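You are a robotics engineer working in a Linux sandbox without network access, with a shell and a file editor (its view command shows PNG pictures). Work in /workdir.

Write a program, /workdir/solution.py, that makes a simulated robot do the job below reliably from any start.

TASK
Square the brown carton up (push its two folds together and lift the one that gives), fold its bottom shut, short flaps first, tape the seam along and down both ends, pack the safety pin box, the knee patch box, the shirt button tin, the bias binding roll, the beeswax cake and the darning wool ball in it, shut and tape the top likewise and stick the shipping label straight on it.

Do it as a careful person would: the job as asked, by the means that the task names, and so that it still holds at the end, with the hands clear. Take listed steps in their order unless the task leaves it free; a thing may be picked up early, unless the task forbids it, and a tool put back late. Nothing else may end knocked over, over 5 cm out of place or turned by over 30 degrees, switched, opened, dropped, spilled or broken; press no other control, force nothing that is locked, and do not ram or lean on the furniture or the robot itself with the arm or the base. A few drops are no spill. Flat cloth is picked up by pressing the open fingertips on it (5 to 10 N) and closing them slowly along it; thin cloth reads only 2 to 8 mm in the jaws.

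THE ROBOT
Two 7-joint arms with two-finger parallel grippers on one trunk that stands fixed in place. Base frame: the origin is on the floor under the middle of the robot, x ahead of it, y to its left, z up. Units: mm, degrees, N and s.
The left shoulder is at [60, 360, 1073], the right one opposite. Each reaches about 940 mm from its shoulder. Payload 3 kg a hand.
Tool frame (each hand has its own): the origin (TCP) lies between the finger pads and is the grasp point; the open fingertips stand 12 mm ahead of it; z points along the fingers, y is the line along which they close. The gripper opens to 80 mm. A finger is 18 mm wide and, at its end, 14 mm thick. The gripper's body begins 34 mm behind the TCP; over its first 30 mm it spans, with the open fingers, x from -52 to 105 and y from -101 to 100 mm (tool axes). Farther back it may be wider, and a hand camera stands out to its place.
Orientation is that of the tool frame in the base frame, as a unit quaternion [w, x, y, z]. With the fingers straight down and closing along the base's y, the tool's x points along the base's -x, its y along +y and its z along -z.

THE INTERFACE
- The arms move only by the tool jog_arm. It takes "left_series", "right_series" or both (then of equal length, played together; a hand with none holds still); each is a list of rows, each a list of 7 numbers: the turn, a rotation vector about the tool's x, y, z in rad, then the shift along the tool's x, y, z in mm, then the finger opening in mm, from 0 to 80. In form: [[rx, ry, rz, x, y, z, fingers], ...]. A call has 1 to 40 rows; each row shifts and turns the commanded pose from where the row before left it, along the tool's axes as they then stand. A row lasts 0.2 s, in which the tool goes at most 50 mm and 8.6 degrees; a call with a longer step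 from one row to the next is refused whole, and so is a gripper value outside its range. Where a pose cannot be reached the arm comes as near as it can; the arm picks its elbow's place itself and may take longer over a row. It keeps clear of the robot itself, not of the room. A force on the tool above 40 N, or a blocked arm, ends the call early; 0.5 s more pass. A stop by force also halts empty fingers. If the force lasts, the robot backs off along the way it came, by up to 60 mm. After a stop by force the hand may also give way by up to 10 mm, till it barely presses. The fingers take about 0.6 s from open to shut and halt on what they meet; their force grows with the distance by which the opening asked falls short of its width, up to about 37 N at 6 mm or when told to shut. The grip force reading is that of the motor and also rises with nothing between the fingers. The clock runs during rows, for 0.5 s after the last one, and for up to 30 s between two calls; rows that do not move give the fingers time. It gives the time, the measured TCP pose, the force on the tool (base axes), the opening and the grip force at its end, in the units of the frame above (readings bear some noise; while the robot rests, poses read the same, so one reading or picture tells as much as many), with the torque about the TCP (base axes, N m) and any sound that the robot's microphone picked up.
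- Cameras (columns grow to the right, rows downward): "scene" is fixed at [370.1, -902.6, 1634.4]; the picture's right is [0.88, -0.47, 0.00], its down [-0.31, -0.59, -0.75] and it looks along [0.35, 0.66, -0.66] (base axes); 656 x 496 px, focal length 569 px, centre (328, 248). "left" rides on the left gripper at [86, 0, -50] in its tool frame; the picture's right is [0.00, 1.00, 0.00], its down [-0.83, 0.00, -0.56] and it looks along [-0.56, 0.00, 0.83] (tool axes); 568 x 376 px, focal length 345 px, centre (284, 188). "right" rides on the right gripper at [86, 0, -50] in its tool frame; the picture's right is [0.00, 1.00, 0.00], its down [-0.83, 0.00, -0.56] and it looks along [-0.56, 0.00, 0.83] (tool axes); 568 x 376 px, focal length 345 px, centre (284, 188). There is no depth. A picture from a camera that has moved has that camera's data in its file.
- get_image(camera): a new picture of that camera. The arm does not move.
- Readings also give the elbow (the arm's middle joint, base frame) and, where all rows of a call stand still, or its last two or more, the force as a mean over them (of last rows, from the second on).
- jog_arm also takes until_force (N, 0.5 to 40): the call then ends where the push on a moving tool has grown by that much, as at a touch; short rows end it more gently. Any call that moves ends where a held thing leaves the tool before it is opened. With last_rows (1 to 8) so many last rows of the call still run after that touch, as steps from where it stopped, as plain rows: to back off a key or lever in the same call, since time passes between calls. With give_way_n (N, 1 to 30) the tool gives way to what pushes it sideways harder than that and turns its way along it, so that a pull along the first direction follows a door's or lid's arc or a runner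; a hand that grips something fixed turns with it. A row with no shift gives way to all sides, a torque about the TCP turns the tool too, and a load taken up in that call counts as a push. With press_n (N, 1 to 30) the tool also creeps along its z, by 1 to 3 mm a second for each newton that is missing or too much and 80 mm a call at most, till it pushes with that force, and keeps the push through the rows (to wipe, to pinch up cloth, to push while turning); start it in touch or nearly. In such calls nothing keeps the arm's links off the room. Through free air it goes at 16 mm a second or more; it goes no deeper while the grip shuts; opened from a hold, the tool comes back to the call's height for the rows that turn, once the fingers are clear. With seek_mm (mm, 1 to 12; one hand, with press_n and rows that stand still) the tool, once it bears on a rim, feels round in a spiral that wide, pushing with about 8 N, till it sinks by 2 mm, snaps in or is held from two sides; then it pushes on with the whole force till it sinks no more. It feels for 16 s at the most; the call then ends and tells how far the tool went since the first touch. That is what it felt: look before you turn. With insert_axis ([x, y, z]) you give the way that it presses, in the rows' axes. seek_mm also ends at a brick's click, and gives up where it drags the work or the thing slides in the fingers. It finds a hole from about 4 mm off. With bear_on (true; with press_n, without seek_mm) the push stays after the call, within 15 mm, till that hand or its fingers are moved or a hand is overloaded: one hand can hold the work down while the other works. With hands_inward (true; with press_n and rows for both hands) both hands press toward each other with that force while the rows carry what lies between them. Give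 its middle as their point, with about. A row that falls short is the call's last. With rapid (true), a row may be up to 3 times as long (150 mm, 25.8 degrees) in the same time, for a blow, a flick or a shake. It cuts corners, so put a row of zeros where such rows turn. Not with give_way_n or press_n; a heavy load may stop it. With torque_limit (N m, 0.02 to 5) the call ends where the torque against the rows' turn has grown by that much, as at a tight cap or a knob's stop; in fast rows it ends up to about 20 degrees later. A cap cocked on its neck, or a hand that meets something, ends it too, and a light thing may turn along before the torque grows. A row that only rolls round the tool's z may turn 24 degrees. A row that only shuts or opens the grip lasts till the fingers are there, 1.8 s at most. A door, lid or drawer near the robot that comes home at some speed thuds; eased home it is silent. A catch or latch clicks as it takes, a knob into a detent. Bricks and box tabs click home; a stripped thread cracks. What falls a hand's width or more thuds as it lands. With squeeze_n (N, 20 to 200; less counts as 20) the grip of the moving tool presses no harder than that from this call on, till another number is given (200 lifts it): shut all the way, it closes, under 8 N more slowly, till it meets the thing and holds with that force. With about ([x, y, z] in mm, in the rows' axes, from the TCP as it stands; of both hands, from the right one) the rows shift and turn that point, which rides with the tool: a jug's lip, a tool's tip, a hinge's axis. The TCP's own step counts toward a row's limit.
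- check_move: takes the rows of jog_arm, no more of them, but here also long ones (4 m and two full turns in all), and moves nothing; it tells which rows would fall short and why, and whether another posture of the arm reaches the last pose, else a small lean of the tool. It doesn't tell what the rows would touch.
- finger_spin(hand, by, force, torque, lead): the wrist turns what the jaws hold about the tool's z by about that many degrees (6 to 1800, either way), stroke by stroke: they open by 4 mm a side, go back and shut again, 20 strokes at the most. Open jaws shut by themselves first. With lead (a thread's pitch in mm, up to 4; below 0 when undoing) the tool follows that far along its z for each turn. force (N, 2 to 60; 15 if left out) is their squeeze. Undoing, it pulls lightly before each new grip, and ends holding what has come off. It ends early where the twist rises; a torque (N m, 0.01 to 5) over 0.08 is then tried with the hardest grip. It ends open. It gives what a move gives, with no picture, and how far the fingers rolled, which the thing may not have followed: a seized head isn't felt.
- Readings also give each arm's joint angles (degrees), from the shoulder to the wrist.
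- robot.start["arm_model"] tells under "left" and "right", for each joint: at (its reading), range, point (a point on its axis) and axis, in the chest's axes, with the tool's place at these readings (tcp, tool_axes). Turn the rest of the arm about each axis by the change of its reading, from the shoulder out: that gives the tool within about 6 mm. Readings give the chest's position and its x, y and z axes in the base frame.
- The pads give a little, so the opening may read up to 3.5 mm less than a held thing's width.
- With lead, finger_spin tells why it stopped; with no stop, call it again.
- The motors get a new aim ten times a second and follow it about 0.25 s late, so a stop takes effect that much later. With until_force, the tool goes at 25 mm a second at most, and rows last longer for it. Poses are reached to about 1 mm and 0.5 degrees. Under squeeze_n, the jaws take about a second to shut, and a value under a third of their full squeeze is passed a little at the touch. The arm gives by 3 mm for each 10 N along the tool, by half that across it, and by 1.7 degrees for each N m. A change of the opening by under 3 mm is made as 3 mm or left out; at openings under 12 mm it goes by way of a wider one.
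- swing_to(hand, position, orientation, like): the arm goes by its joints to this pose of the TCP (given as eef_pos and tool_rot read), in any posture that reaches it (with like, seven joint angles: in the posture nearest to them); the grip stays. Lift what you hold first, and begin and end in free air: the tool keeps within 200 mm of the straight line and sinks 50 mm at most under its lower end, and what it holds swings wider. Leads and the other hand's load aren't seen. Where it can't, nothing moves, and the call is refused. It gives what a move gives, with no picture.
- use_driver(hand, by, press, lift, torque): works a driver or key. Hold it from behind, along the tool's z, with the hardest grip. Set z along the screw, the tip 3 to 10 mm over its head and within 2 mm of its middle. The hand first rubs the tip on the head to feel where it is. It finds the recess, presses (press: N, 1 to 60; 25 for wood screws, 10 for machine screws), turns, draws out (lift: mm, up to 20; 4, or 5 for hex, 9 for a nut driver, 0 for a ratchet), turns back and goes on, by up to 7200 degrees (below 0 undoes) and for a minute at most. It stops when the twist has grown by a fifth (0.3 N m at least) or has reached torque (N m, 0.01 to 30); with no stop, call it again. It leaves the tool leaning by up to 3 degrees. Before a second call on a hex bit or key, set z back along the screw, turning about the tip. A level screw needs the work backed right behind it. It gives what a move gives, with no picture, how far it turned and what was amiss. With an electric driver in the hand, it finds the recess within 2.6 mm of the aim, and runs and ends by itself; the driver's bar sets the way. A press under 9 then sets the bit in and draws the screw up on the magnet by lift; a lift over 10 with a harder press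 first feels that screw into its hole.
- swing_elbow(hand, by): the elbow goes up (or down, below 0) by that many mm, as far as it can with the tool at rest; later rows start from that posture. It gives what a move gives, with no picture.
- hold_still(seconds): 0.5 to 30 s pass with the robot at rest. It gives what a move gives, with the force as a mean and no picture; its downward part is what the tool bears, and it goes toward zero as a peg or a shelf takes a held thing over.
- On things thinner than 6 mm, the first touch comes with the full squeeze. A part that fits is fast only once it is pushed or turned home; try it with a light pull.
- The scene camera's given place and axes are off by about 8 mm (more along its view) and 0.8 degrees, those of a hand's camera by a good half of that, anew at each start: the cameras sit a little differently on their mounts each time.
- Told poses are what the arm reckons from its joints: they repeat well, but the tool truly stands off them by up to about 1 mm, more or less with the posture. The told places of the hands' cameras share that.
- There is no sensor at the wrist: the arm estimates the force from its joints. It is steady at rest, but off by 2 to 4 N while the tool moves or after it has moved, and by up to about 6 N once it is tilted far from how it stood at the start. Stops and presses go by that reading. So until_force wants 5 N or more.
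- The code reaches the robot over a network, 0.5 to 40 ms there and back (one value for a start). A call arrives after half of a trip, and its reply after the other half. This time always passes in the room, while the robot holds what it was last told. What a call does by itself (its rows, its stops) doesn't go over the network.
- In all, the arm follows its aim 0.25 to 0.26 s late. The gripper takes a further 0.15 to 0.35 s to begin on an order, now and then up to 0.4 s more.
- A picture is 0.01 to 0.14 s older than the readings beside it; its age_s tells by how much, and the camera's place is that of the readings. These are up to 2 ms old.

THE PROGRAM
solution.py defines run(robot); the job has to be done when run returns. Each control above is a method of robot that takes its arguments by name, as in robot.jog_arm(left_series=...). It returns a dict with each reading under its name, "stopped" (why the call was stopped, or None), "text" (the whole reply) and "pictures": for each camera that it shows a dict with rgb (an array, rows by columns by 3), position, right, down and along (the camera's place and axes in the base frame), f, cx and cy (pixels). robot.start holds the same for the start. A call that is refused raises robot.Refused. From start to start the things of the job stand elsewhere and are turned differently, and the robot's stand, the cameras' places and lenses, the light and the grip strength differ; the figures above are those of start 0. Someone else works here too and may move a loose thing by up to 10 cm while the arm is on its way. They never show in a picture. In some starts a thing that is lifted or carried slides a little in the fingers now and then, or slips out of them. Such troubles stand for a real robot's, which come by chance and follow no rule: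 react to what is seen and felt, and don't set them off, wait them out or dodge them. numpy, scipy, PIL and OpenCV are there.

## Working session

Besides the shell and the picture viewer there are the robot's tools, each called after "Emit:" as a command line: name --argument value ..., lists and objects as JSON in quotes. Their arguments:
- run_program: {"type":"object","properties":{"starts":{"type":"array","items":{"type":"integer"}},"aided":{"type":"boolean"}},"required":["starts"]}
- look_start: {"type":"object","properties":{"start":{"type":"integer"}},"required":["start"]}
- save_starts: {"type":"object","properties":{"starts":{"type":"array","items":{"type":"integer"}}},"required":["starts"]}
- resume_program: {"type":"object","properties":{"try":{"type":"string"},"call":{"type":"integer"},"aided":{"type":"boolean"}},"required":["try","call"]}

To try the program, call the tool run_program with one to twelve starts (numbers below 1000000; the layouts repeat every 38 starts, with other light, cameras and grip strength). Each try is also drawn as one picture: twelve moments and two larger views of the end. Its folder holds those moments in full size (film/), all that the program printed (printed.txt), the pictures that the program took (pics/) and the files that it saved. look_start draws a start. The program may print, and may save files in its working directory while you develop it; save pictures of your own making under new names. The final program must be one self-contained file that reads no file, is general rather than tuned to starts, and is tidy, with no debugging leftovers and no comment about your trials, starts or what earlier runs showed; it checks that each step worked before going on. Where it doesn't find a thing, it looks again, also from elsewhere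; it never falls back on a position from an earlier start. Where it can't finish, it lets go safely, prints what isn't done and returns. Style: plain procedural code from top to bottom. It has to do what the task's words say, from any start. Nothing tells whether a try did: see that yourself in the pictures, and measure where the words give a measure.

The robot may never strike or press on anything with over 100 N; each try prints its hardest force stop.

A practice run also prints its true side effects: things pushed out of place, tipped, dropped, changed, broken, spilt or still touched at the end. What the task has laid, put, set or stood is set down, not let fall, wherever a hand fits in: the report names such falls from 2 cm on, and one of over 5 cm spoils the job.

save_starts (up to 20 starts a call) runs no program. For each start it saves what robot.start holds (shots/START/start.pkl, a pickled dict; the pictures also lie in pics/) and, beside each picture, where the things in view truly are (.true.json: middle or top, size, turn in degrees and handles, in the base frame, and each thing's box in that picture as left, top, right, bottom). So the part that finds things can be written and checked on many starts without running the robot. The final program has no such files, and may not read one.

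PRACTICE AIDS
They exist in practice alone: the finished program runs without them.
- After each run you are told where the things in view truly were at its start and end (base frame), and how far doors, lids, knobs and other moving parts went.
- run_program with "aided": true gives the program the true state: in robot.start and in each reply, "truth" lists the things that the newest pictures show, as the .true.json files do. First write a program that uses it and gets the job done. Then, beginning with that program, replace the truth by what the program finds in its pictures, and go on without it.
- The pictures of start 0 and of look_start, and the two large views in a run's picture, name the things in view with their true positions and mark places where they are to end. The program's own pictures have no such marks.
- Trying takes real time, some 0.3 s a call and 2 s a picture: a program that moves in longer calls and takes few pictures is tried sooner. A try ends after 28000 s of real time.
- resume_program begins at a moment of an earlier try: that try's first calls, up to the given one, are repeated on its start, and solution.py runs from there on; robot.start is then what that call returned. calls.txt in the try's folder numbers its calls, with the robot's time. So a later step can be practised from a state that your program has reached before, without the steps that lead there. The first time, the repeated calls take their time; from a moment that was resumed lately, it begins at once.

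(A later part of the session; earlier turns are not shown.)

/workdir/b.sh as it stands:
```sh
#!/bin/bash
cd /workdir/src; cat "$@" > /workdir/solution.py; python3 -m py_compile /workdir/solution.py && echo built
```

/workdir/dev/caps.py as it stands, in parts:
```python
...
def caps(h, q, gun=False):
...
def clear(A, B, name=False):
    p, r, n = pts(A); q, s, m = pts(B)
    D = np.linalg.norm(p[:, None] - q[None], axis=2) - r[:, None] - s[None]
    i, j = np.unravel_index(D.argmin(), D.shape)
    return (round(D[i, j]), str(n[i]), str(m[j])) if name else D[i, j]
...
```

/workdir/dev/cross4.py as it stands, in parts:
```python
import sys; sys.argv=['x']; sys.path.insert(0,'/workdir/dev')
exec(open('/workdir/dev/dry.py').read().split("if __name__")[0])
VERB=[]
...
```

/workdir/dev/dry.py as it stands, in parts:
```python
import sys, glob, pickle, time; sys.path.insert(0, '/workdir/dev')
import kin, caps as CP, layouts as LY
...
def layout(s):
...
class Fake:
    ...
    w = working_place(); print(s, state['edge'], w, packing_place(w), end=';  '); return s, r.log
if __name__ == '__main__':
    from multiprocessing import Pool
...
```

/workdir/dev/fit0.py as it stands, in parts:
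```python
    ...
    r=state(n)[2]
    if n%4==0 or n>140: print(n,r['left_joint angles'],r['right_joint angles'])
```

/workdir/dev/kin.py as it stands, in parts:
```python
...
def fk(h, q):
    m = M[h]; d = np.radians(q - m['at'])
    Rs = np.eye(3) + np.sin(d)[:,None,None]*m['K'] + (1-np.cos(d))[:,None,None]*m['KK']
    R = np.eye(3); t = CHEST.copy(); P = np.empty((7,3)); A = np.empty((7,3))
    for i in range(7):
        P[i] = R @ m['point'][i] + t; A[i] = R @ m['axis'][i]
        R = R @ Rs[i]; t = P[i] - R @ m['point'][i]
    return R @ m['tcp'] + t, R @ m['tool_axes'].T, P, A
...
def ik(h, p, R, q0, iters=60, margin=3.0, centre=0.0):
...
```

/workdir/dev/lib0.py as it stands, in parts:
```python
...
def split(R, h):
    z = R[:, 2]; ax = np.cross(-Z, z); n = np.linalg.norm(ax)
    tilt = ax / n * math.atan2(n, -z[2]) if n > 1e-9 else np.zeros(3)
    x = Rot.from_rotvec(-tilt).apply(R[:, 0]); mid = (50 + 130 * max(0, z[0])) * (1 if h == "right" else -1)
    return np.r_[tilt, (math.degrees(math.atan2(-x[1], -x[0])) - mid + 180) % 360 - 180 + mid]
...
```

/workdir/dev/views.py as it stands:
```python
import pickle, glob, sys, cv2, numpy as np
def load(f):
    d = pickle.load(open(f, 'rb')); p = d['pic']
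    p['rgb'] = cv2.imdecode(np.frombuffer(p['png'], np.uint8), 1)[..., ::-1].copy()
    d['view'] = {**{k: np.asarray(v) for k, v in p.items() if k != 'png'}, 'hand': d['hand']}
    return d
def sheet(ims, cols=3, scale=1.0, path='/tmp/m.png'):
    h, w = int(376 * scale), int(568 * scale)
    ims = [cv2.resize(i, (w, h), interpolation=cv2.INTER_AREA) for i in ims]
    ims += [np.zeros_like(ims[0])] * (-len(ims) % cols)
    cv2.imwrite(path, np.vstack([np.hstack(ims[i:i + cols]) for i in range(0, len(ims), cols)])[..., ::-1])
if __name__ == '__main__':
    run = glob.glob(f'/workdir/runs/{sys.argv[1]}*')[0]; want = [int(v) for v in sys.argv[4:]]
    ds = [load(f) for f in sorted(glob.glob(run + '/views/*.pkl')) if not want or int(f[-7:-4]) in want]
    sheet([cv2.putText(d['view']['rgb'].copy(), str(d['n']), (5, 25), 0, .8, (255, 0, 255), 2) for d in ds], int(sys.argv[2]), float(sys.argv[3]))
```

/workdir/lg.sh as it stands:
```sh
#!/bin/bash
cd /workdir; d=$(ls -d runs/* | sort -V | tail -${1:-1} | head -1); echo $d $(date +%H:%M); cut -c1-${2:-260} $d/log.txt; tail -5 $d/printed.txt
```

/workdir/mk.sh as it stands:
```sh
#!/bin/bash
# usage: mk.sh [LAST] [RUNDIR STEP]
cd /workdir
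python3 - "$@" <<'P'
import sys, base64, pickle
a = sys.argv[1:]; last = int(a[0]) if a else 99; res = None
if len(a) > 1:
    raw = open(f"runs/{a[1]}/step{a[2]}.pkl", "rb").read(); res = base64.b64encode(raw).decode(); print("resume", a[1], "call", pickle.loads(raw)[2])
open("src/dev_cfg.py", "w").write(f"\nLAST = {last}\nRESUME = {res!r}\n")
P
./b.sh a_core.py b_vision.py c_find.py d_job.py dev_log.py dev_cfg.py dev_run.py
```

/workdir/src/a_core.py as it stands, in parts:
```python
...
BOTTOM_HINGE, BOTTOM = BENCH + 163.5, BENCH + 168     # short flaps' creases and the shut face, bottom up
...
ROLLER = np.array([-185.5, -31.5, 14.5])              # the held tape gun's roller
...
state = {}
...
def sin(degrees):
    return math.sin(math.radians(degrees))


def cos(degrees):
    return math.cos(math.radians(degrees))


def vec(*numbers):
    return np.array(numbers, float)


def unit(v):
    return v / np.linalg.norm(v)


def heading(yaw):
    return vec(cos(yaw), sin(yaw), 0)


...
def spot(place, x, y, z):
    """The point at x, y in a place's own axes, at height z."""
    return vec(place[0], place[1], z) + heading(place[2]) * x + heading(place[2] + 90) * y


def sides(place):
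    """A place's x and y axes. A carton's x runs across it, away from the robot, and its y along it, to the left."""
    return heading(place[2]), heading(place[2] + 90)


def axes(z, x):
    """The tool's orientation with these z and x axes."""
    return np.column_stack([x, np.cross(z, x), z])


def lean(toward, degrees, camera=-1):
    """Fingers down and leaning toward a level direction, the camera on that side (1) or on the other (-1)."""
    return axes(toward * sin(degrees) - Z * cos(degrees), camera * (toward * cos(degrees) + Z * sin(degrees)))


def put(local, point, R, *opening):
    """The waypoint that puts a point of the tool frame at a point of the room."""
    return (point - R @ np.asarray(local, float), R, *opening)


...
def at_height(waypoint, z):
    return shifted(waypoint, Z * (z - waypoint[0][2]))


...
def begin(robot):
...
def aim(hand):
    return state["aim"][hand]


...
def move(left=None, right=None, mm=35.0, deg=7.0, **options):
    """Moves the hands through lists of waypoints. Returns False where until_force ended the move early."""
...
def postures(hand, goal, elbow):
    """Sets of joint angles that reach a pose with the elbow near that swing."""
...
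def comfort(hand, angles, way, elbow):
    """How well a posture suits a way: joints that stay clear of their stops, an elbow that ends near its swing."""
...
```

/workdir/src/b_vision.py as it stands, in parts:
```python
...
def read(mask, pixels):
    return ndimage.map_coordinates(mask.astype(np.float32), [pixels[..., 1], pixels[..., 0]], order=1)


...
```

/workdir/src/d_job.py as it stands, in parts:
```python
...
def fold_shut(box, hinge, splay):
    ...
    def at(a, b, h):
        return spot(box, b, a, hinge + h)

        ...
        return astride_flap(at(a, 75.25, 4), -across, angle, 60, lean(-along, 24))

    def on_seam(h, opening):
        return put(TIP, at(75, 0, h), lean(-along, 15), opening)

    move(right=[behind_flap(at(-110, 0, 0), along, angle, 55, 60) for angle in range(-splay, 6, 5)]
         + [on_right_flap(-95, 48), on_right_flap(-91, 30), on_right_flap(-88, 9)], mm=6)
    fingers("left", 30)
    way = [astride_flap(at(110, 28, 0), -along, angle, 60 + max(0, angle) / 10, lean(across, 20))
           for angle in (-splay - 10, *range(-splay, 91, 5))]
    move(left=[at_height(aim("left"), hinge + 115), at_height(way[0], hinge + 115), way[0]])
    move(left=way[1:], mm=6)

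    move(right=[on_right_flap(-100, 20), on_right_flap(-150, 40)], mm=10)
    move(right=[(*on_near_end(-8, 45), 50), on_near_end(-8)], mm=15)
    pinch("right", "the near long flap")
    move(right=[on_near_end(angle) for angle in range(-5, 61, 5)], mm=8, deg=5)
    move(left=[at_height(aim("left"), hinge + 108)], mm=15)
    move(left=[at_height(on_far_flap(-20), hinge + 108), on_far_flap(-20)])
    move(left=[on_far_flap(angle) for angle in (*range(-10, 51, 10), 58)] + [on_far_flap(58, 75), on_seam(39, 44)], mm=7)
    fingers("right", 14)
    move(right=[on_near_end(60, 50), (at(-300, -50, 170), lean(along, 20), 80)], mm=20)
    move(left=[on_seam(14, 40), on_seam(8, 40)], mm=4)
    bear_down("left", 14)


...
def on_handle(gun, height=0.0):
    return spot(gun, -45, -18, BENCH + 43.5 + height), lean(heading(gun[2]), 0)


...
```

View /workdir/runs/068_start8/film.png

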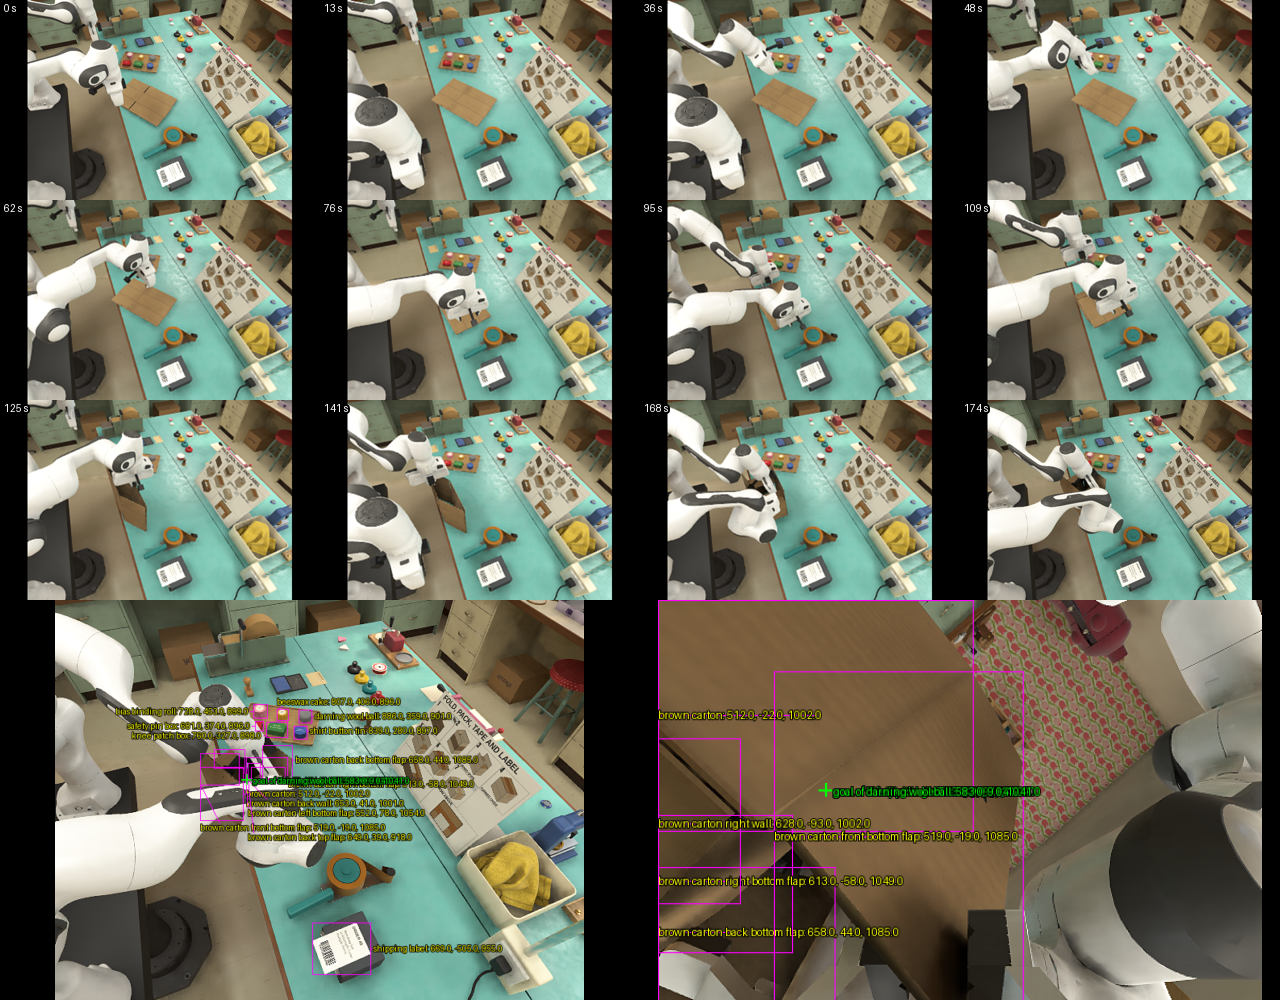

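```bash
cd /workdir; ls runs/068_start8/film; cat dev/e37.py; cat dev/e38.py | head -50
```

```text
00_0s.png
01_13s.png
02_36s.png
03_48s.png
04_62s.png
05_76s.png
06_95s.png
07_109s.png
08_125s.png
09_141s.png
10_168s.png
11_174s.png
RESUME = ("047_start8", 200)
def go(robot):
    begin(robot)
    def see(): picture("scene"); carton("", S["lastpic"])
    up = lambda w, d: (w[0] + Z * d, *w[1:])
    C = vec(641, 23, 0)
    def under(hinge, inward, phi, t, r=60, g=40):
        R = lean(inward, t, -1)
        if phi >= -t: return (*on_flap(hinge, inward, r, phi, R), g)
        tip = hinge + (inward * sind(phi) + Z * cosd(phi)) * 75 + (Z * sind(phi) - inward * cosd(phi)) * 3.5
        return (*at(tip, R, (-9, 0, r - 63)), g)
    n = rot(Z, 60) @ X
    U = lambda side, phi: under(C + side * n * 75.25 + Z * 975.5, -side * n, phi, 35)
    out = lambda side, w, d: (w[0] + side * n * d, *w[1:])
    move(left=[up(out(1, U(1, -80), 25), 100)], right=[up(out(-1, U(-1, -80), 25), 100)]); elbows()
    move(left=[out(1, U(1, -80), 25)], right=[out(-1, U(-1, -80), 25)], mm=20)
    move(left=[U(1, -80)], right=[U(-1, -80)], mm=8); see()
    way = list(range(-70, 21, 10))
    move(left=[U(1, p) for p in way], right=[U(-1, p) for p in way], mm=8); see()
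    way = list(range(10, -31, -10))
    move(left=[U(1, p) for p in way] + [up(U(1, -30), 60)], right=[U(-1, p) for p in way] + [up(U(-1, -30), 60), (vec(450, -400, 1150), DOWN)], mm=15); see()
    def hold(th, dz=0, t=15, g=0):
        d = rot(Z, th) @ X; s = np.cross(Z, d)
        return C + d * 83 + Z * (1033 + dz), rot(s, 6) @ lean(-s, t, -1), g
    move(left=[hold(60, 60, g=60), hold(60, g=60)]); elbows()
    move(left=[(None, None, 0)], squeeze_n=200)
    move(left=[hold(th, 1) for th in range(56, -1, -8)] + [hold(0, 0)], mm=10, deg=4); elbows()
    e, l = Y, X
    B = lambda a, b, h: C + e * a + l * b + Z * (971.5 + h)
    N = lambda phi: under(B(-110, 0, 0), e, phi, 35, 55, 60)
    W = lambda o, h, t: (*at(B(-110 - o, 0, h), lean(e, t), vec(0, 0, 12)), 60)
    move(right=[up((N(-55)[0] - e * 20, *N(-55)[1:]), 80), (N(-55)[0] - e * 20,), N(-55)]); elbows()
    move(right=[N(p) for p in range(-45, 6, 10)] + [W(-15, 48, 47)], mm=6); carton()
    move(right=[W(-19, 30, 47), W(-22, 9, 47)], mm=5); carton("near flap")
    move(left=[(None, None, 30)] * 3 + [up(S["cmd"]["left"], 70)]); carton()
    RL = lean(-l, 5)
    def far(phi):
        r = 60 + max(0, phi) / 10
        if phi >= 0: return (*on_flap(B(110, 42, 0), -e, r, phi, RL, vec(0, 0, 12) + RL.T @ e * 40), 80)
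        return (*at(B(113.5 - 75 * sind(phi), 42, 75 * cosd(phi)), RL, vec(0, 0, -3) + RL.T @ e * 40), 80)
    start = (far(-55)[0] + e * 8, RL, 80)
    move(left=[(start[0] * (1, 1, 0) + Z * 1090, RL, 80), start]); elbows()
    for a in (-50, -20, 10, 40, 70):
        move(left=[far(phi) for phi in range(a, a + 21, 10)], mm=6); carton("far flap")
    see()
    move(right=[W(-10, 20, 47), W(40, 40, 47)], mm=10); carton("right off")
    def edge(end, side, phi, back=0, g=30):
        hinge = B(0, side * 75.25, 4); T = rot(np.cross(Z, -side * l), phi)
        R = lean(-end * e, 70)
        p = e * end * (97 + back) + Z * 56 + l * side * 1.75
        return hinge + T @ p, T @ R, g
    move(right=[edge(-1, -1, -8, 45, 50), edge(-1, -1, -8, 0, 50)], mm=15); carton(); elbows()
    move(right=[(None, None, 0)]); carton("pinched")
    for a in (-10, 10, 30):
        move(right=[edge(-1, -1, phi, g=0) for phi in range(a + 5, a + (31 if a == 30 else 21), 5)], mm=8, deg=5); carton("right long")
    see(); elbows()
    move(left=[(S["cmd"]["left"][0] + Z * 90,)], mm=15); carton("left out")
    move(left=[(B(130, 30, 130), lean(-e, 20), 50), edge(1, 1, -8, 70, 50), edge(1, 1, -8, 45, 50)]); see()
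    move(left=[edge(1, 1, -8, 0, 50)], mm=15); elbows()
    move(left=[(None, None, 0)]); carton("pinched")
    for a in (-10, 10, 30):
        move(left=[edge(1, 1, phi, g=0) for phi in range(a + 5, a + (31 if a == 30 else 21), 5)], mm=8, deg=5); carton("left long")
    see(); elbows()
    move(left=[edge(1, 1, phi, g=0) for phi in (50, 40, 30)], mm=8, deg=5); carton()
    move(left=[(None, None, 20)] * 3 + [edge(1, 1, 30, 50, 20)], mm=10); carton("free")
    RL = tool(-Z, e)
    move(left=[(B(170, 20, 110), lean(-e, 30), 80), (B(75, 10, 110), RL, 80), (B(75, 10, 70), RL, 80)]); carton()
    move(left=[(B(75, 0, 45), RL, 80), (B(75, 0, 38), RL, 75)], mm=4); see()
    move(right=[(None, None, 14)] * 3 + [edge(-1, -1, 60, 50, 14), (B(-300, -50, 150), lean(e, 20), 80)], mm=15); carton("right off")
    move(left=[(B(75, 0, 30), RL, 65), (B(75, 0, 17), RL, 40)], mm=3); see()
    picture("left")
RESUME = ("050_start8", 228)
C = vec(642, 23, 971.5); e, l = Y, X
def go(robot):
    begin(robot)
    def see(): picture("scene"); carton("", S["lastpic"])
    up = lambda w, d: (w[0] + Z * d, *w[1:])
    B = lambda a, b, h: C + e * a + l * b + Z * h
    def edge(end, side, phi, back=0, g=30):
        hinge = B(0, side * 75.25, 4); T = rot(np.cross(Z, -side * l), phi)
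        R = lean(-end * e, 70)
        p = e * end * (97 + back) + Z * 56 + l * side * 1.75
        return hinge + T @ p, T @ R, g
    RL = lean(-e, 20)
    def far(phi, g=80):
        if phi >= 0: return (*on_flap(B(10, 75.25, 4), -l, 60, phi, RL, vec(0, 0, 12) + RL.T @ l * g / 2), g)
        return (*at(B(10, 78.75 - 75 * sind(phi), 4 + 75 * cosd(phi)), RL, vec(0, 0, -3) + RL.T @ l * g / 2), g)
    P = lambda a, h, R=RL, g=44: (*at(B(a, 0, h), R, (0, 0, 12)), g)
    move(left=[(S["cmd"]["left"][0] + Z * 100,)], mm=15); carton("left out")
    move(left=[up(far(-20), 40), far(-20)]); elbows()
    for a in (-10, 20):
        move(left=[far(phi) for phi in range(a, a + 21, 10)], mm=6); carton("far long")
    move(left=[far(50), far(58), P(10, 42)], mm=6); see()
    move(right=[(None, None, 14)] * 3 + [edge(-1, -1, 60, 50, 14), (B(-300, -50, 150), lean(e, 20), 80)], mm=15); carton("right off")
    move(left=[P(10, 18)], mm=5); carton()
    move(left=[P(75, 18)], mm=8); carton()
    move(left=[P(75, 14, tool(-Z, e), 40), P(75, 5, tool(-Z, e), 40)], mm=3, deg=4); see()
    picture("left")
```

```bash
cd /workdir; python3 - <<'E'
p='src/d_job.py'; s=open(p).read()
s=s.replace("at(110, 28, 0), -along, angle, 60 + max(0, angle) / 10, lean(across, 20))","at(110, 42, 0), -along, angle, 60 + max(0, angle) / 10, lean(-across, 5))")
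open(p,'w').write(s)
E
export OMP_NUM_THREADS=1; python3 dev/dry.py "[0,1,5,9,8,34]" 12 2>&1 | grep "fold_sh" | cut -c1-200;python3 dev/dry.py "[8]" -100 fold_shut take_near 2>&1 | head -24 | cut -c1-200
```

```text
fold_shut:232@fold_bot    REACH l   -1269 [  37.   71.    5.    7.   -3.  120. -145.]  1: [34]
fold_shut:232@fold_bot    slack l       2 j4 [  37.   71.    5.    7.   -3.  120. -145.]  1: [34]
fold_shut:233@fold_bot    REACH l   -1050 [  35.   70.   10.    7.   -3.  118. -132.]  1: [34]
fold_shut:233@fold_bot    slack l       2 j4 [ 28.  64.  17.   7.   3. 106. -84.]  1: [34]
fold_shut:234@fold_bot    REACH l    -836 [ 32.  68. -71.   7.  90. 112. -63.]  1: [34]
fold_shut:234@fold_bot    slack l       2 j4 [ 32.  69. -66.   7.  86. 103. -63.]  1: [34]
fold_shut:237@fold_bot    REACH l    -721 [ 34.  71. -79.   7.  90. 111. -63.]  1: [34]
fold_shut:237@fold_bot    slack l       2 j4 [ 34.  69. -79.   7.  90. 113. -62.]  1: [34]
   take_near_flap:145@fold_bot swing l [ 540.   -1. 1208.] [ 35.   7.   2.  89.  -0.  84. -48.] 0
   take_near_flap:146@fold_bot l [ 540.   -1. 1148.] q[ 35.   7.   2.  98.  -0.  75. -48.] e-0
   take_near_flap:147@fold_bot l [ 540.   -1. 1108.] q[ 35.   8.   2. 103.  -0.  69. -48.] e-0
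   fold_shut:220@fold_bot r [ 626. -106. 1061.] q[   7.   11.    7.  112.   54.   61. -110.] e-1
   fold_shut:222@fold_bot l [ 540.   -1. 1108.] q[ 35.   8.   2. 103.  -0.  69. -48.] e-0
   fold_shut:225@fold_bot l [ 652.   86. 1113.] q[  21.   21.    4.   84.    1.   80. -151.] e-1
   fold_shut:226@fold_bot l [ 661.   -5. 1060.] q[  27.   32.    5.   73.    0.   78. -144.] e-3
   fold_shut:228@fold_bot r [ 631. -168. 1092.] q[   3.    9.    4.  111.   51.   69. -111.] e-1
   fold_shut:229@fold_bot r [ 542. -114. 1103.] q[   3.   -3.    6.  131.   78.   73. -134.] e0
   fold_shut:231@fold_bot r [ 598. -109. 1077.] q[  1.  22.   5. 105.  70.  96. -68.] e-2
   fold_shut:232@fold_bot l [ 661.   -5. 1152.] q[  27.   34.    5.   57.   -0.   93. -143.] e-3
   fold_shut:233@fold_bot l [ 678.   44. 1115.] q[ 25.  19.  -3.  91.  25.  61. -74.] e1
   fold_shut:234@fold_bot l [ 612.   68. 1094.] q[ 27.   8.  -2. 107.  16.  58. -68.] e0
   fold_shut:235@fold_bot r [ 598. -109. 1077.] q[  1.  22.   5. 105.  70.  96. -68.] e-2
   fold_shut:236@fold_bot r [ 593. -313. 1214.] q[  -1.   -4.   -2.  104.   20.   84. -100.] e-0
   fold_shut:237@fold_bot l [ 612.   68. 1063.] q[ 27.  10.  -2. 109.  17.  54. -69.] e0
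   take_near_flap:145@open_top swing l [ 522.   -1. 1136.] [ 33.   5.   5. 103.  -0.  72. -47.] 0
   take_near_flap:146@open_top l [ 522.   -1. 1076.] q[ 33.   6.   5. 110.  -1.  64. -47.] e-1
   take_near_flap:147@open_top l [ 522.   -1. 1036.] q[ 33.   9.   5. 113.  -1.  58. -47.] e-1
   take_near_flap:145@fold_top swing l [ 545.  -64. 1136.] [41. 15.  0. 89. -0. 76.  6.] 0
   take_near_flap:146@fold_top l [ 545.  -64. 1076.] q[41. 17.  0. 96. -0. 68.  6.] e-0
   take_near_flap:147@fold_top l [ 545.  -64. 1036.] q[41. 18.  0. 99. -0. 62.  6.] e-0
   fold_shut:220@fold_top r [ 626. -106.  989.] q[   7.   17.    8.  114.   57.   56. -117.] e-2
   fold_shut:222@fold_top l [ 540.   -1. 1036.] q[ 34.  11.   4. 110.  -1.  59. -48.] e-1
```

```bash
cd /workdir; python3 - <<'E'
p='src/d_job.py'; s=open(p).read()
s=s.replace("""    move(left=[at_height(aim("left"), hinge + 108)], mm=15)
""","""    move(left=[at_height(aim("left"), hinge + 50), (at(60, 25, 102), aim("left")[1])], mm=15)
""")
open(p,'w').write(s)
E
./mk.sh 99 067_start8 2; (export OMP_NUM_THREADS=1; python3 dev/dry.py "[0,34]" 12 2>&1 | grep "fold_sh" | cut -c1-200)
```

```text
resume 067_start8 call 61
built
fold_shut:232@fold_bot    REACH l     -46 [  33.   62.    7.    7.   -4.  116. -148.]  1: [34]
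fold_shut:232@fold_bot    slack l       2 j4 [  34.   64.    6.    7.   -3.  114. -147.]  1: [34]
fold_shut:233@fold_bot    REACH l    -298 [ 31.  69. -68.   7.  88. 103. -63.]  1: [34]
fold_shut:233@fold_bot    slack l       2 j4 [  32.   62.    9.    7.   -3.  116. -142.]  1: [34]
fold_shut:234@fold_bot    REACH l    -836 [ 32.  68. -71.   7.  90. 112. -63.]  1: [34]
fold_shut:234@fold_bot    slack l       2 j4 [ 32.  69. -70.   7.  90. 103. -63.]  1: [34]
fold_shut:237@fold_bot    REACH l    -721 [ 34.  71. -79.   7.  90. 111. -63.]  1: [34]
fold_shut:237@fold_bot    slack l       2 j4 [ 34.  69. -79.   7.  90. 113. -62.]  1: [34]
```

Emit:
resume_program --try "067_start8" --call 61 --aided true

```text
start 8: the program ran to its end; ended at 214 s after 38 calls; force stops 0; side effects: kit box back bottom is still touched; kit box front bottom is still touched; kit gun is still touched; picture: runs/069_start8/film.png
truly, at the start (base frame, mm): brown carton middle [655.0, 56.0, 882.0], turned -54.0 degrees; safety pin box middle [681.0, 374.0, 896.0], turned -27.0 degrees; brown carton inside top [623.0, 33.0, 958.0], turned -54.0 degrees; knee patch box middle [760.0, 327.0, 898.0], turned -35.0 degrees; shirt button tin middle [839.0, 280.0, 897.0], turned -27.0 degrees; bias binding roll middle [728.0, 453.0, 899.0], turned -35.0 degrees; beeswax cake middle [807.0, 406.0, 896.0], turned -27.0 degrees; darning wool ball middle [886.0, 359.0, 901.0], turned -35.0 degrees; shipping label middle [669.0, -505.0, 955.0], turned -89.0 degrees; brown carton back bottom flap middle [675.0, -115.0, 891.0], turned to 0.0 degrees (shut 90.0, open 0.0); brown carton front bottom flap middle [587.0, 7.0, 882.0], turned to 0.0 degrees (shut 90.0, open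 0.0); brown carton left bottom flap middle [570.0, 37.0, 888.0], turned to 0.0 degrees (shut 90.0, open 0.0); brown carton back wall middle [743.0, -65.0, 891.0], turned to 178.0 degrees (shut 90.0, open 0.0); brown carton left wall middle [635.0, 84.0, 888.0], turned to 2.0 degrees (shut 90.0, open 0.0); teal tape gun middle [729.0, -338.0, 909.0], turned 7.0 degrees; brown carton back top flap middle [811.0, -16.0, 891.0], turned to 0.0 degrees (shut 90.0, open 0.0)
truly, at the end (base frame, mm): brown carton middle [517.0, -28.0, 1002.0], turned -81.0 degrees; darning wool ball middle [886.0, 359.0, 901.0], turned -35.0 degrees; shipping label middle [669.0, -505.0, 955.0], turned -89.0 degrees; brown carton left bottom flap middle [580.0, 57.0, 1043.0], turned to 89.3 degrees (shut 90.0, open 0.0); teal tape gun middle [729.0, -337.0, 1208.0], turned 6.0 degrees; brown carton left wall middle [575.0, 94.0, 1000.0], turned to 88.9 degrees (shut 90.0, open 0.0); brown carton back bottom flap middle [632.0, -10.0, 1060.0], turned to 74.1 degrees (shut 90.0, open 0.0); brown carton front bottom flap middle [553.0, -20.0, 1053.0], turned to 82.4 degrees (shut 90.0, open 0.0); brown carton back wall middle [669.0, -5.0, 1004.0], turned to 91.1 degrees (shut 90.0, open 0.0); brown carton left top flap middle [576.0, 93.0, 920.0], turned to -1.3 degrees (shut 90.0, open 0.0); brown carton right bottom flap middle [605.0, -88.0, 1047.0], turned to 89.1 degrees (shut 90.0, open 0.0); brown carton back top flap middle [673.0, -7.0, 920.0], turned to -3.4 degrees (shut 90.0, open 0.0); brown carton front top flap middle [521.0, -29.0, 918.0], turned to 3.6 degrees (shut 90.0, open 0.0); brown carton right wall middle [611.0, -127.0, 1006.0], turned to 88.9 degrees (shut 90.0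, open 0.0); brown carton right top flap middle [612.0, -128.0, 926.0], turned to 1.2 degrees (shut 90.0, open 0.0); label feeder middle [694.0, -505.0, 917.0], turned -89.0 degrees
truly, parts that move: brown carton back bottom flap turns from 90 (shut) to 0 (open) degrees: 0 at the start, -1.7 to 74.1 on the way, 74.1 at the end; brown carton front bottom flap turns from 90 (shut) to 0 (open) degrees: 0 at the start, -7.1 to 82.4 on the way, 82.4 at the end; brown carton left bottom flap turns from 90 (shut) to 0 (open) degrees: 0 at the start, 0 to 89.3 on the way, 89.3 at the end; brown carton back wall turns from 90 (shut) to 0 (open) degrees: 178 at the start, 90.6 to 178 on the way, 91.1 at the end; brown carton left wall turns from 90 (shut) to 0 (open) degrees: 2 at the start, 2 to 89.4 on the way, 88.9 at the end; brown carton back top flap turns from 90 (shut) to 0 (open) degrees: 0 at the start, -3.9 to 0.5 on the way, -3.4 at the end; brown carton right bottom flap turns from 90 (shut) to 0 (open) degrees: 0 at the start, 0 to 89.1 on the way, 89.1 at the end; brown carton right wall turns from 90 (shut) to 0 (open) degrees: 35.7 at the start, 35.5 to 89.4 on the way, 88.9 at the end
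TROUBLE in taping the bottom it found no way there; nothing moved
```

```bash
cd /workdir; ./lg.sh 1 180 | tail -n +16
```

```text
[74] fold_shut:810 jog t=154 |r 614,-106,1066.8 F=1.8,1.9,11.6 g=60.2 C[529, -16, 1002]/-85/90 RBF=70 
[75] fold_shut:812 jog t=156 |l 528,-1,1107.8 F=0.3,0.9,0.1 g=30.2 |r 614,-106,1066.4 F=1.9,0.7,11.0 g=60.2 C[525, -17, 1002]/-83/90 BWk=93 LW=87 RBF=72 RW=87 
[76] fold_shut:815 jog t=160 |l 640,85,1113.5 F=-0.4,2.0,0.4 g=80.0 |r 614,-106,1066.8 F=2.7,0.4,10.4 g=60.2 C[526, -17, 1002]/-83/90 BWk=93 LW=87 RBF=72 RW=87 
[77] fold_shut:816 jog t=165 |l 650,-6,1063.9 F=-1.8,4.5,6.2 g=80.0 C[527, -20, 1001]/-84/90 LBF=85 RBF=86 
[78] fold_shut:818 jog t=167 |l 650,-6,1063.6 F=-1.1,3.4,5.4 g=80.0 |r 618,-169,1092.7 F=1.1,1.2,-2.0 g=60.2 C[527, -20, 1001]/-84/90 LBF=85 RBF=86 
[79] fold_shut:819 jog t=169 |r 529,-114,1103.6 F=2.2,0.8,0.8 g=50.2 C[527, -20, 1001]/-84/90 LBF=85 RBF=86 
[80] pinch:706 jog t=171 |r 529,-114,1104.1 F=3.1,1.6,3.1 g=3.5 C[526, -20, 1001]/-84/90 FBF=-7 LBF=85 RBF=86 
[81] fold_shut:821 jog t=175 |r 586,-110,1078.2 F=3.5,2.4,-0.3 g=3.5 C[529, -20, 1003]/-86/91 FBF=59 
[82] fold_shut:822 jog t=177 |l 626,51,1146.0 F=-0.5,1.5,-0.1 g=80.0 C[529, -20, 1003]/-86/91 FBF=59 
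[83] fold_shut:823 jog t=181 |l 666,42,1115.9 F=0.7,2.9,1.0 g=80.0 C[529, -20, 1003]/-86/91 FBF=59 
[84] fold_shut:824 jog t=187 |l 600,66,1098.9 F=0.0,0.5,7.5 g=44.5 C[522, -27, 1002]/-81/89 BBFk=46 FBF=61 
[85] fold_shut:825 jog t=188 |l 600,67,1099.0 F=-0.5,0.7,7.7 g=44.8 |r 585,-110,1077.6 F=3.1,2.4,0.2 g=14.2 C[522, -27, 1002]/-81/89 BBFk=46 FBF=61 
[86] fold_shut:826 jog t=192 |l 600,66,1098.9 F=0.5,1.1,8.8 g=44.8 |r 579,-315,1214.2 F=0.1,0.7,-0.9 g=80.0 C[522, -27, 1002]/-81/89 BBFk=46 FBF=61 
[87] fold_shut:827 jog t=194 |l 601,66,1073.4 F=2.0,2.9,16.7 g=39.0 C[516, -28, 1002]/-81/89 BBFk=71 BTFk=-4 FBF=81 FTF=4 
[88] look_at_carton:589 swi t=196 |l 601,67,1072.7 F=1.7,2.9,14.8 g=39.2 |r 473,-170,1254.1 F=0.2,0.8,-1.4 g=80.0 q=22,-24,1,119,5,76,-28 C[516, -28, 1002]/-81/89 BBFk=72 BTFk=-4 F
[89] find_carton:576 photo right C[516, -28, 1002]/-81/89 BBFk=72 BTFk=-4 FBF=82 
   fit bottom up [606.3 -10.6   4.3] -> [595.9 -13.4  10.5] shear 88.3 share 0.48 
   fit bottom up [ 516.3 -100.6    4.3] -> [ 516.3 -100.6    4.3] shear 90.0 share 0.00 
   fit bottom up [516.3 -55.6   4.3] -> [565.2 -29.   -6.6] shear 92.5 share 0.16 
   fit bottom up [516.3 -10.6   4.3] -> [ 5.484e+02 -2.420e+01 -5.000e-01] shear 87.5 share 0.14 
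   fit bottom up [516.3  34.4   4.3] -> [516.3  34.4   4.3] shear 90.0 share 0.00 
   fit bottom up [516.3  79.4   4.3] -> [516.3  79.4   4.3] shear 90.0 share 0.00 
   fit bottom up [ 561.3 -100.6    4.3] -> [610.9 -92.1   9.7] shear 90.0 share 0.20 
   fit bottom up [561.3 -55.6   4.3] -> [595.8 -13.7  10.5] shear 88.5 share 0.51 
   fit bottom up [561.3 -10.6   4.3] -> [595.7 -13.5  10.5] shear 88.3 share 0.49 
   fit bottom up [561.3  34.4   4.3] -> [596.4  12.8   6.9] shear 90.0 share 0.21 
   fit bottom up [561.3  79.4   4.3] -> [600.   68.6  -1.7] shear 90.0 share 0.09 
   fit bottom up [ 606.3 -100.6    4.3] -> [612.9 -99.4   9.8] shear 90.0 share 0.20 
   fit bottom up [606.3 -55.6   4.3] -> [595.8 -13.7  10.5] shear 88.4 share 0.50 
   fit bottom up [606.3 -10.6   4.3] -> [595.9 -13.4  10.5] shear 88.3 share 0.48 
   fit bottom up [606.3  34.4   4.3] -> [595.9 -13.   10.6] shear 88.0 share 0.49 
   fit bottom up [606.3  79.4   4.3] -> [601.9  75.1  -2. ] shear 90.0 share 0.09 
   fit bottom up [ 651.3 -100.6    4.3] -> [ 614.6 -107.1   10. ] shear 90.0 share 0.20 
   fit bottom up [651.3 -55.6   4.3] -> [607.1 -63.3   9.9] shear 90.0 share 0.22 
   fit bottom up [651.3 -10.6   4.3] -> [596.1 -13.4  10.6] shear 88.2 share 0.48 
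   fit bottom up [651.3  34.4   4.3] -> [596.8 -13.8   9.9] shear 88.6 share 0.47 
   fit bottom up [651.3  79.4   4.3] -> [631.6  78.7 -25.4] shear 89.3 share 0.14 
   fit bottom up [ 696.3 -100.6    4.3] -> [ 696.3 -100.6    4.3] shear 90.0 share 0.00 
   fit bottom up [696.3 -55.6   4.3] -> [696.3 -55.6   4.3] shear 90.0 share 0.00 
   fit bottom up [696.3 -10.6   4.3] -> [700.5   7.8  20.5] shear 92.9 share 0.18 
   fit bottom up [696.3  34.4   4.3] -> [710.6  15.3  22.5] shear 91.4 share 0.18 
   fit bottom up [696.3  79.4   4.3] -> [686.2  33.4   6.6] shear 86.8 share 0.07 
==== 3 taping the bottom call 89 cpu 6 [595.8 -13.7  10.5]
[90] take_gun:915 swi t=204 |l 601,67,1072.2 F=1.3,2.9,15.0 g=39.5 |r 687,-359,1114.3 F=0.3,0.2,-1.8 g=80.0 q=1,12,-1,96,0,71,-6 C[517, -28, 1002]/-81/89 BBFk=73 BTFk=-4 FBF=82 
[91] find_again:511 photo right C[517, -28, 1002]/-81/89 BBFk=73 BTFk=-4 FBF=82 FTF=4 
   find tape gun [ 729.8 -336.9    6.3] [0.81, 0.48, 0.34] true ([729.0, -338.0, 909.0], 7.0)
[92] take_gun:917 jog t=206 |l 601,67,1072.0 F=1.2,3.1,15.0 g=39.5 |r 687,-359,994.0 F=-0.1,0.3,-1.3 g=50.0 C[517, -28, 1002]/-81/89 BBFk=74 BTFk=-4 FBF=82 FTF=4 
[93] take_gun:918 jog t=207 |l 601,67,1071.9 F=1.2,3.1,14.9 g=39.5 |r 687,-360,922.8 F=0.6,1.6,-1.2 g=50.0 C[517, -28, 1002]/-81/89 BBFk=74 BTFk=-3 FBF=82 FTF=4 
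[94] take_gun:919 jog t=209 |l 601,67,1071.8 F=1.2,3.1,14.6 g=39.5 |r 687,-360,923.6 F=-0.7,1.1,-0.8 g=22.0 C[517, -28, 1002]/-81/89 BBFk=74 BTFk=-3 FBF=82 FTF=4 
[95] take_gun:922 jog t=212 |l 601,66,1071.7 F=1.1,2.8,15.0 g=39.5 |r 687,-360,1222.4 F=-0.5,-0.4,-6.4 g=22.0 C[517, -28, 1002]/-81/89 BBFk=74 BTFk=-3 FBF=82 FTF=4 
[95] tape_seam:945 swing_to REFUSED it found no way there; nothing moved
TROUBLE it found no way there; nothing moved ['tape_bottom:1099', 'tape_seam:945', 'swing:267', 'call:1183', 'call:67']
[96] run:1223 photo scene C[517, -28, 1002]/-81/89 BBFk=74 FBF=82 FTF=4 
[97] run:1223 photo left C[517, -28, 1002]/-81/89 BBFk=74 BTFk=-3 FBF=82 FTF=4 
[98] run:1223 photo right C[517, -28, 1002]/-81/89 BBFk=74 BTFk=-3 FBF=82 FTF=4 
TROUBLE in taping the bottom it found no way there; nothing moved
```

```bash
cd /workdir; cat > dev/sw1.py <<'E'
import sys; sys.argv=['x']; sys.path.insert(0,'/workdir/dev')
exec(open('/workdir/dev/dry.py').read().split("if __name__")[0])
VERB=[]
r=Fake(8,layout(8)); begin(r)
box=vec(595.8,-13.7,10.5); top=BOTTOM; across,along=sides(box)
roller=lambda a,h,pitch: put(ROLLER, spot(box,0,a,top+h), axes(across, along*cos(pitch)+Z*sin(pitch)))
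q0,_,_=kin.ik('right',*on_handle(vec(729.8,-336.9,6.3),300),vec(1,12,-1,96,0,71,-6)); print(q0)
state['reading']={**state['reading'],'right_joint angles':q0}
ql,_,_=kin.ik('left',vec(601,67,1072),lean(-heading(94.3),15),vec(27,10,-2,109,17,54,-69))
goal=roller(-200,60,80); then=[roller(-120, -48, 85), roller(-110, 12, 85), roller(0, 11, 55), roller(108, 10, 0)]
for ch in (0,25,-25,50,-50):
  for q1 in postures('right',goal,20+ch):
    P=np.array([kin.fk('right',q0+(q1-q0)*k)[0] for k in np.linspace(0,1,21)]); d=unit(P[-1]-P[0]); t=np.clip((P-P[0])@d,0,np.linalg.norm(P[-1]-P[0]))
    cl=min(CP.clear(CP.caps('left',ql),CP.caps('right',q0+(q1-q0)*k)) for k in np.linspace(0,1,21))
    print(ch,q1,round(comfort('right',q1,[goal,*then],20),1),'dev',np.linalg.norm(P-P[0]-t[:,None]*d,axis=1).max().round(),'sink',(min(P[0,2],P[-1,2])-P[:,2].min()).round(),'clear',round(cl))
E
OMP_NUM_THREADS=1 python3 dev/sw1.py; sed -n 1,30p dev/e40.py; python3 dev/views.py 069_start8 2 1
```

```text
[ 1. 13. -1. 79.  0. 88. -6.]
0 [  44.  -22.  -27.  125. -156.   18.  -43.] 1.4 dev 151.0 sink 0.0 clear 147
0 [-136.   22.  153.  125. -156.   18.  -43.] -24.3 dev 115.0 sink 41.0 clear 147
0 [-50. -38.  58. 125. 156.  18.  45.] -31.8 dev 160.0 sink 0.0 clear 129
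0 [ 130.   38. -122.  125.  156.   18.   45.] -34.1 dev 218.0 sink 110.0 clear 128
25 [  43.  -22.  -27.  125. -156.   18.  -43.] 1.4 dev 151.0 sink 0.0 clear 147
25 [-137.   22.  153.  125. -156.   18.  -43.] -24.5 dev 115.0 sink 41.0 clear 147
25 [-53. -42.  60. 126. 153.  20.  52.] -30.0 dev 165.0 sink 0.0 clear 131
25 [ 127.   42. -120.  126.  153.   20.   52.] -32.2 dev 231.0 sink 132.0 clear 131
-25 [  44.  -22.  -28.  125. -156.   18.  -43.] 1.5 dev 151.0 sink 0.0 clear 147
-25 [-136.   22.  152.  125. -156.   18.  -43.] -24.0 dev 115.0 sink 41.0 clear 147
-25 [-50. -38.  58. 125. 156.  18.  45.] -31.8 dev 160.0 sink 0.0 clear 129
-25 [ 130.   38. -122.  125.  156.   18.   45.] -34.2 dev 217.0 sink 110.0 clear 128
50 [  43.  -22.  -27.  125. -156.   18.  -43.] 1.3 dev 151.0 sink 0.0 clear 146
50 [-137.   22.  153.  125. -156.   18.  -43.] -24.8 dev 115.0 sink 40.0 clear 147
50 [-60. -52.  64. 128. 147.  25.  67.] -27.1 dev 179.0 sink 0.0 clear 133
50 [ 120.   52. -116.  128.  147.   25.   67.] -28.9 dev 268.0 sink 196.0 clear 143
50 [-56. -47.  62. 127. 150.  22.  59.] -28.4 dev 171.0 sink 0.0 clear 136
50 [ 124.   47. -118.  127.  150.   22.   59.] -30.4 dev 249.0 sink 163.0 clear 136
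-50 [  65.  -29.  -46.  127. -149.   23.  -60.] 6.0 dev 159.0 sink 0.0 clear 147
-50 [-115.   29.  134.  127. -149.   23.  -60.] 3.7 dev 125.0 sink 81.0 clear 147
-50 [-50. -38.  58. 125. 156.  18.  45.] -31.8 dev 160.0 sink 0.0 clear 129
-50 [ 130.   38. -122.  125.  156.   18.   45.] -34.2 dev 217.0 sink 109.0 clear 128
RESUME = ("052_start8", 236)
C = vec(640, 25, 971.5); e = rot(Z, .7) @ Y; l = rot(Z, .7) @ X
def go(robot):
    begin(robot)
    B = lambda a, b, h: C + e * a + l * b + Z * h
    def G(a, h, beta): return at(B(a, 0, h + 7.5), tool(l, e * cosd(beta) + Z * sind(beta)), vec(-185.5, -31.5, 14.5))
    c = vec(732, -340, 0); gx = rot(Z, 7) @ X; gy = np.cross(Z, gx)
    R = tool(-Z, -gx); Q = c - gx * 45 - gy * 18 + Z * 923.5
    move(right=[(Q + Z * 130, R, 60), (Q + Z * 80, R, 50)])
    move(right=[(Q, R, 50)], mm=15)
    move(right=[(None, None, 0)], squeeze_n=200); log(S["r"]["right_finger_force"]); picture("right")
    move(right=[(Q + Z * 100, R)], mm=25); shot("lifted"); picture("right")
    R1 = rot(gx, 45) @ R
    move(right=[(Q + Z * 200, R1), G(-480, 180, 0)], deg=8); shot("upright"); picture("right"); elbows()
    move(right=[G(-300, 80, 60)], deg=8)
    move(right=[G(-200, 0, 85), G(-150, -50, 85)], mm=25, deg=6); shot("ready"); elbows(); picture("right")
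    move(right=[G(-126.5, -50, 85)], mm=5); carton()
    move(right=[G(-120, -50, 85)], mm=3); shot("pressed")
    move(right=[G(-120, -30, 85)], mm=5); carton()
    move(right=[G(-120, -3, 85)], mm=5); carton("edge")
    move(right=[G(-113.5 + 3 - 10 * cosd(t), 10 * sind(t), 85) for t in (30, 60, 90)] + [G(-80, 10, 80)], mm=5); shot("top")
    move(left=[(S["cmd"]["left"][0] + Z * 40,)], mm=10); carton("left off")
    move(left=[(vec(600, 450, 1200),), (vec(620, 560, 1150), lean(-Y, 40, 1))]); carton("left away"); elbows()
    move(right=[G(-70, 10, 75), G(0, 9, 60)], mm=10); carton()
    move(right=[G(100, 9, 40)], mm=10); shot("end"); elbows()
```

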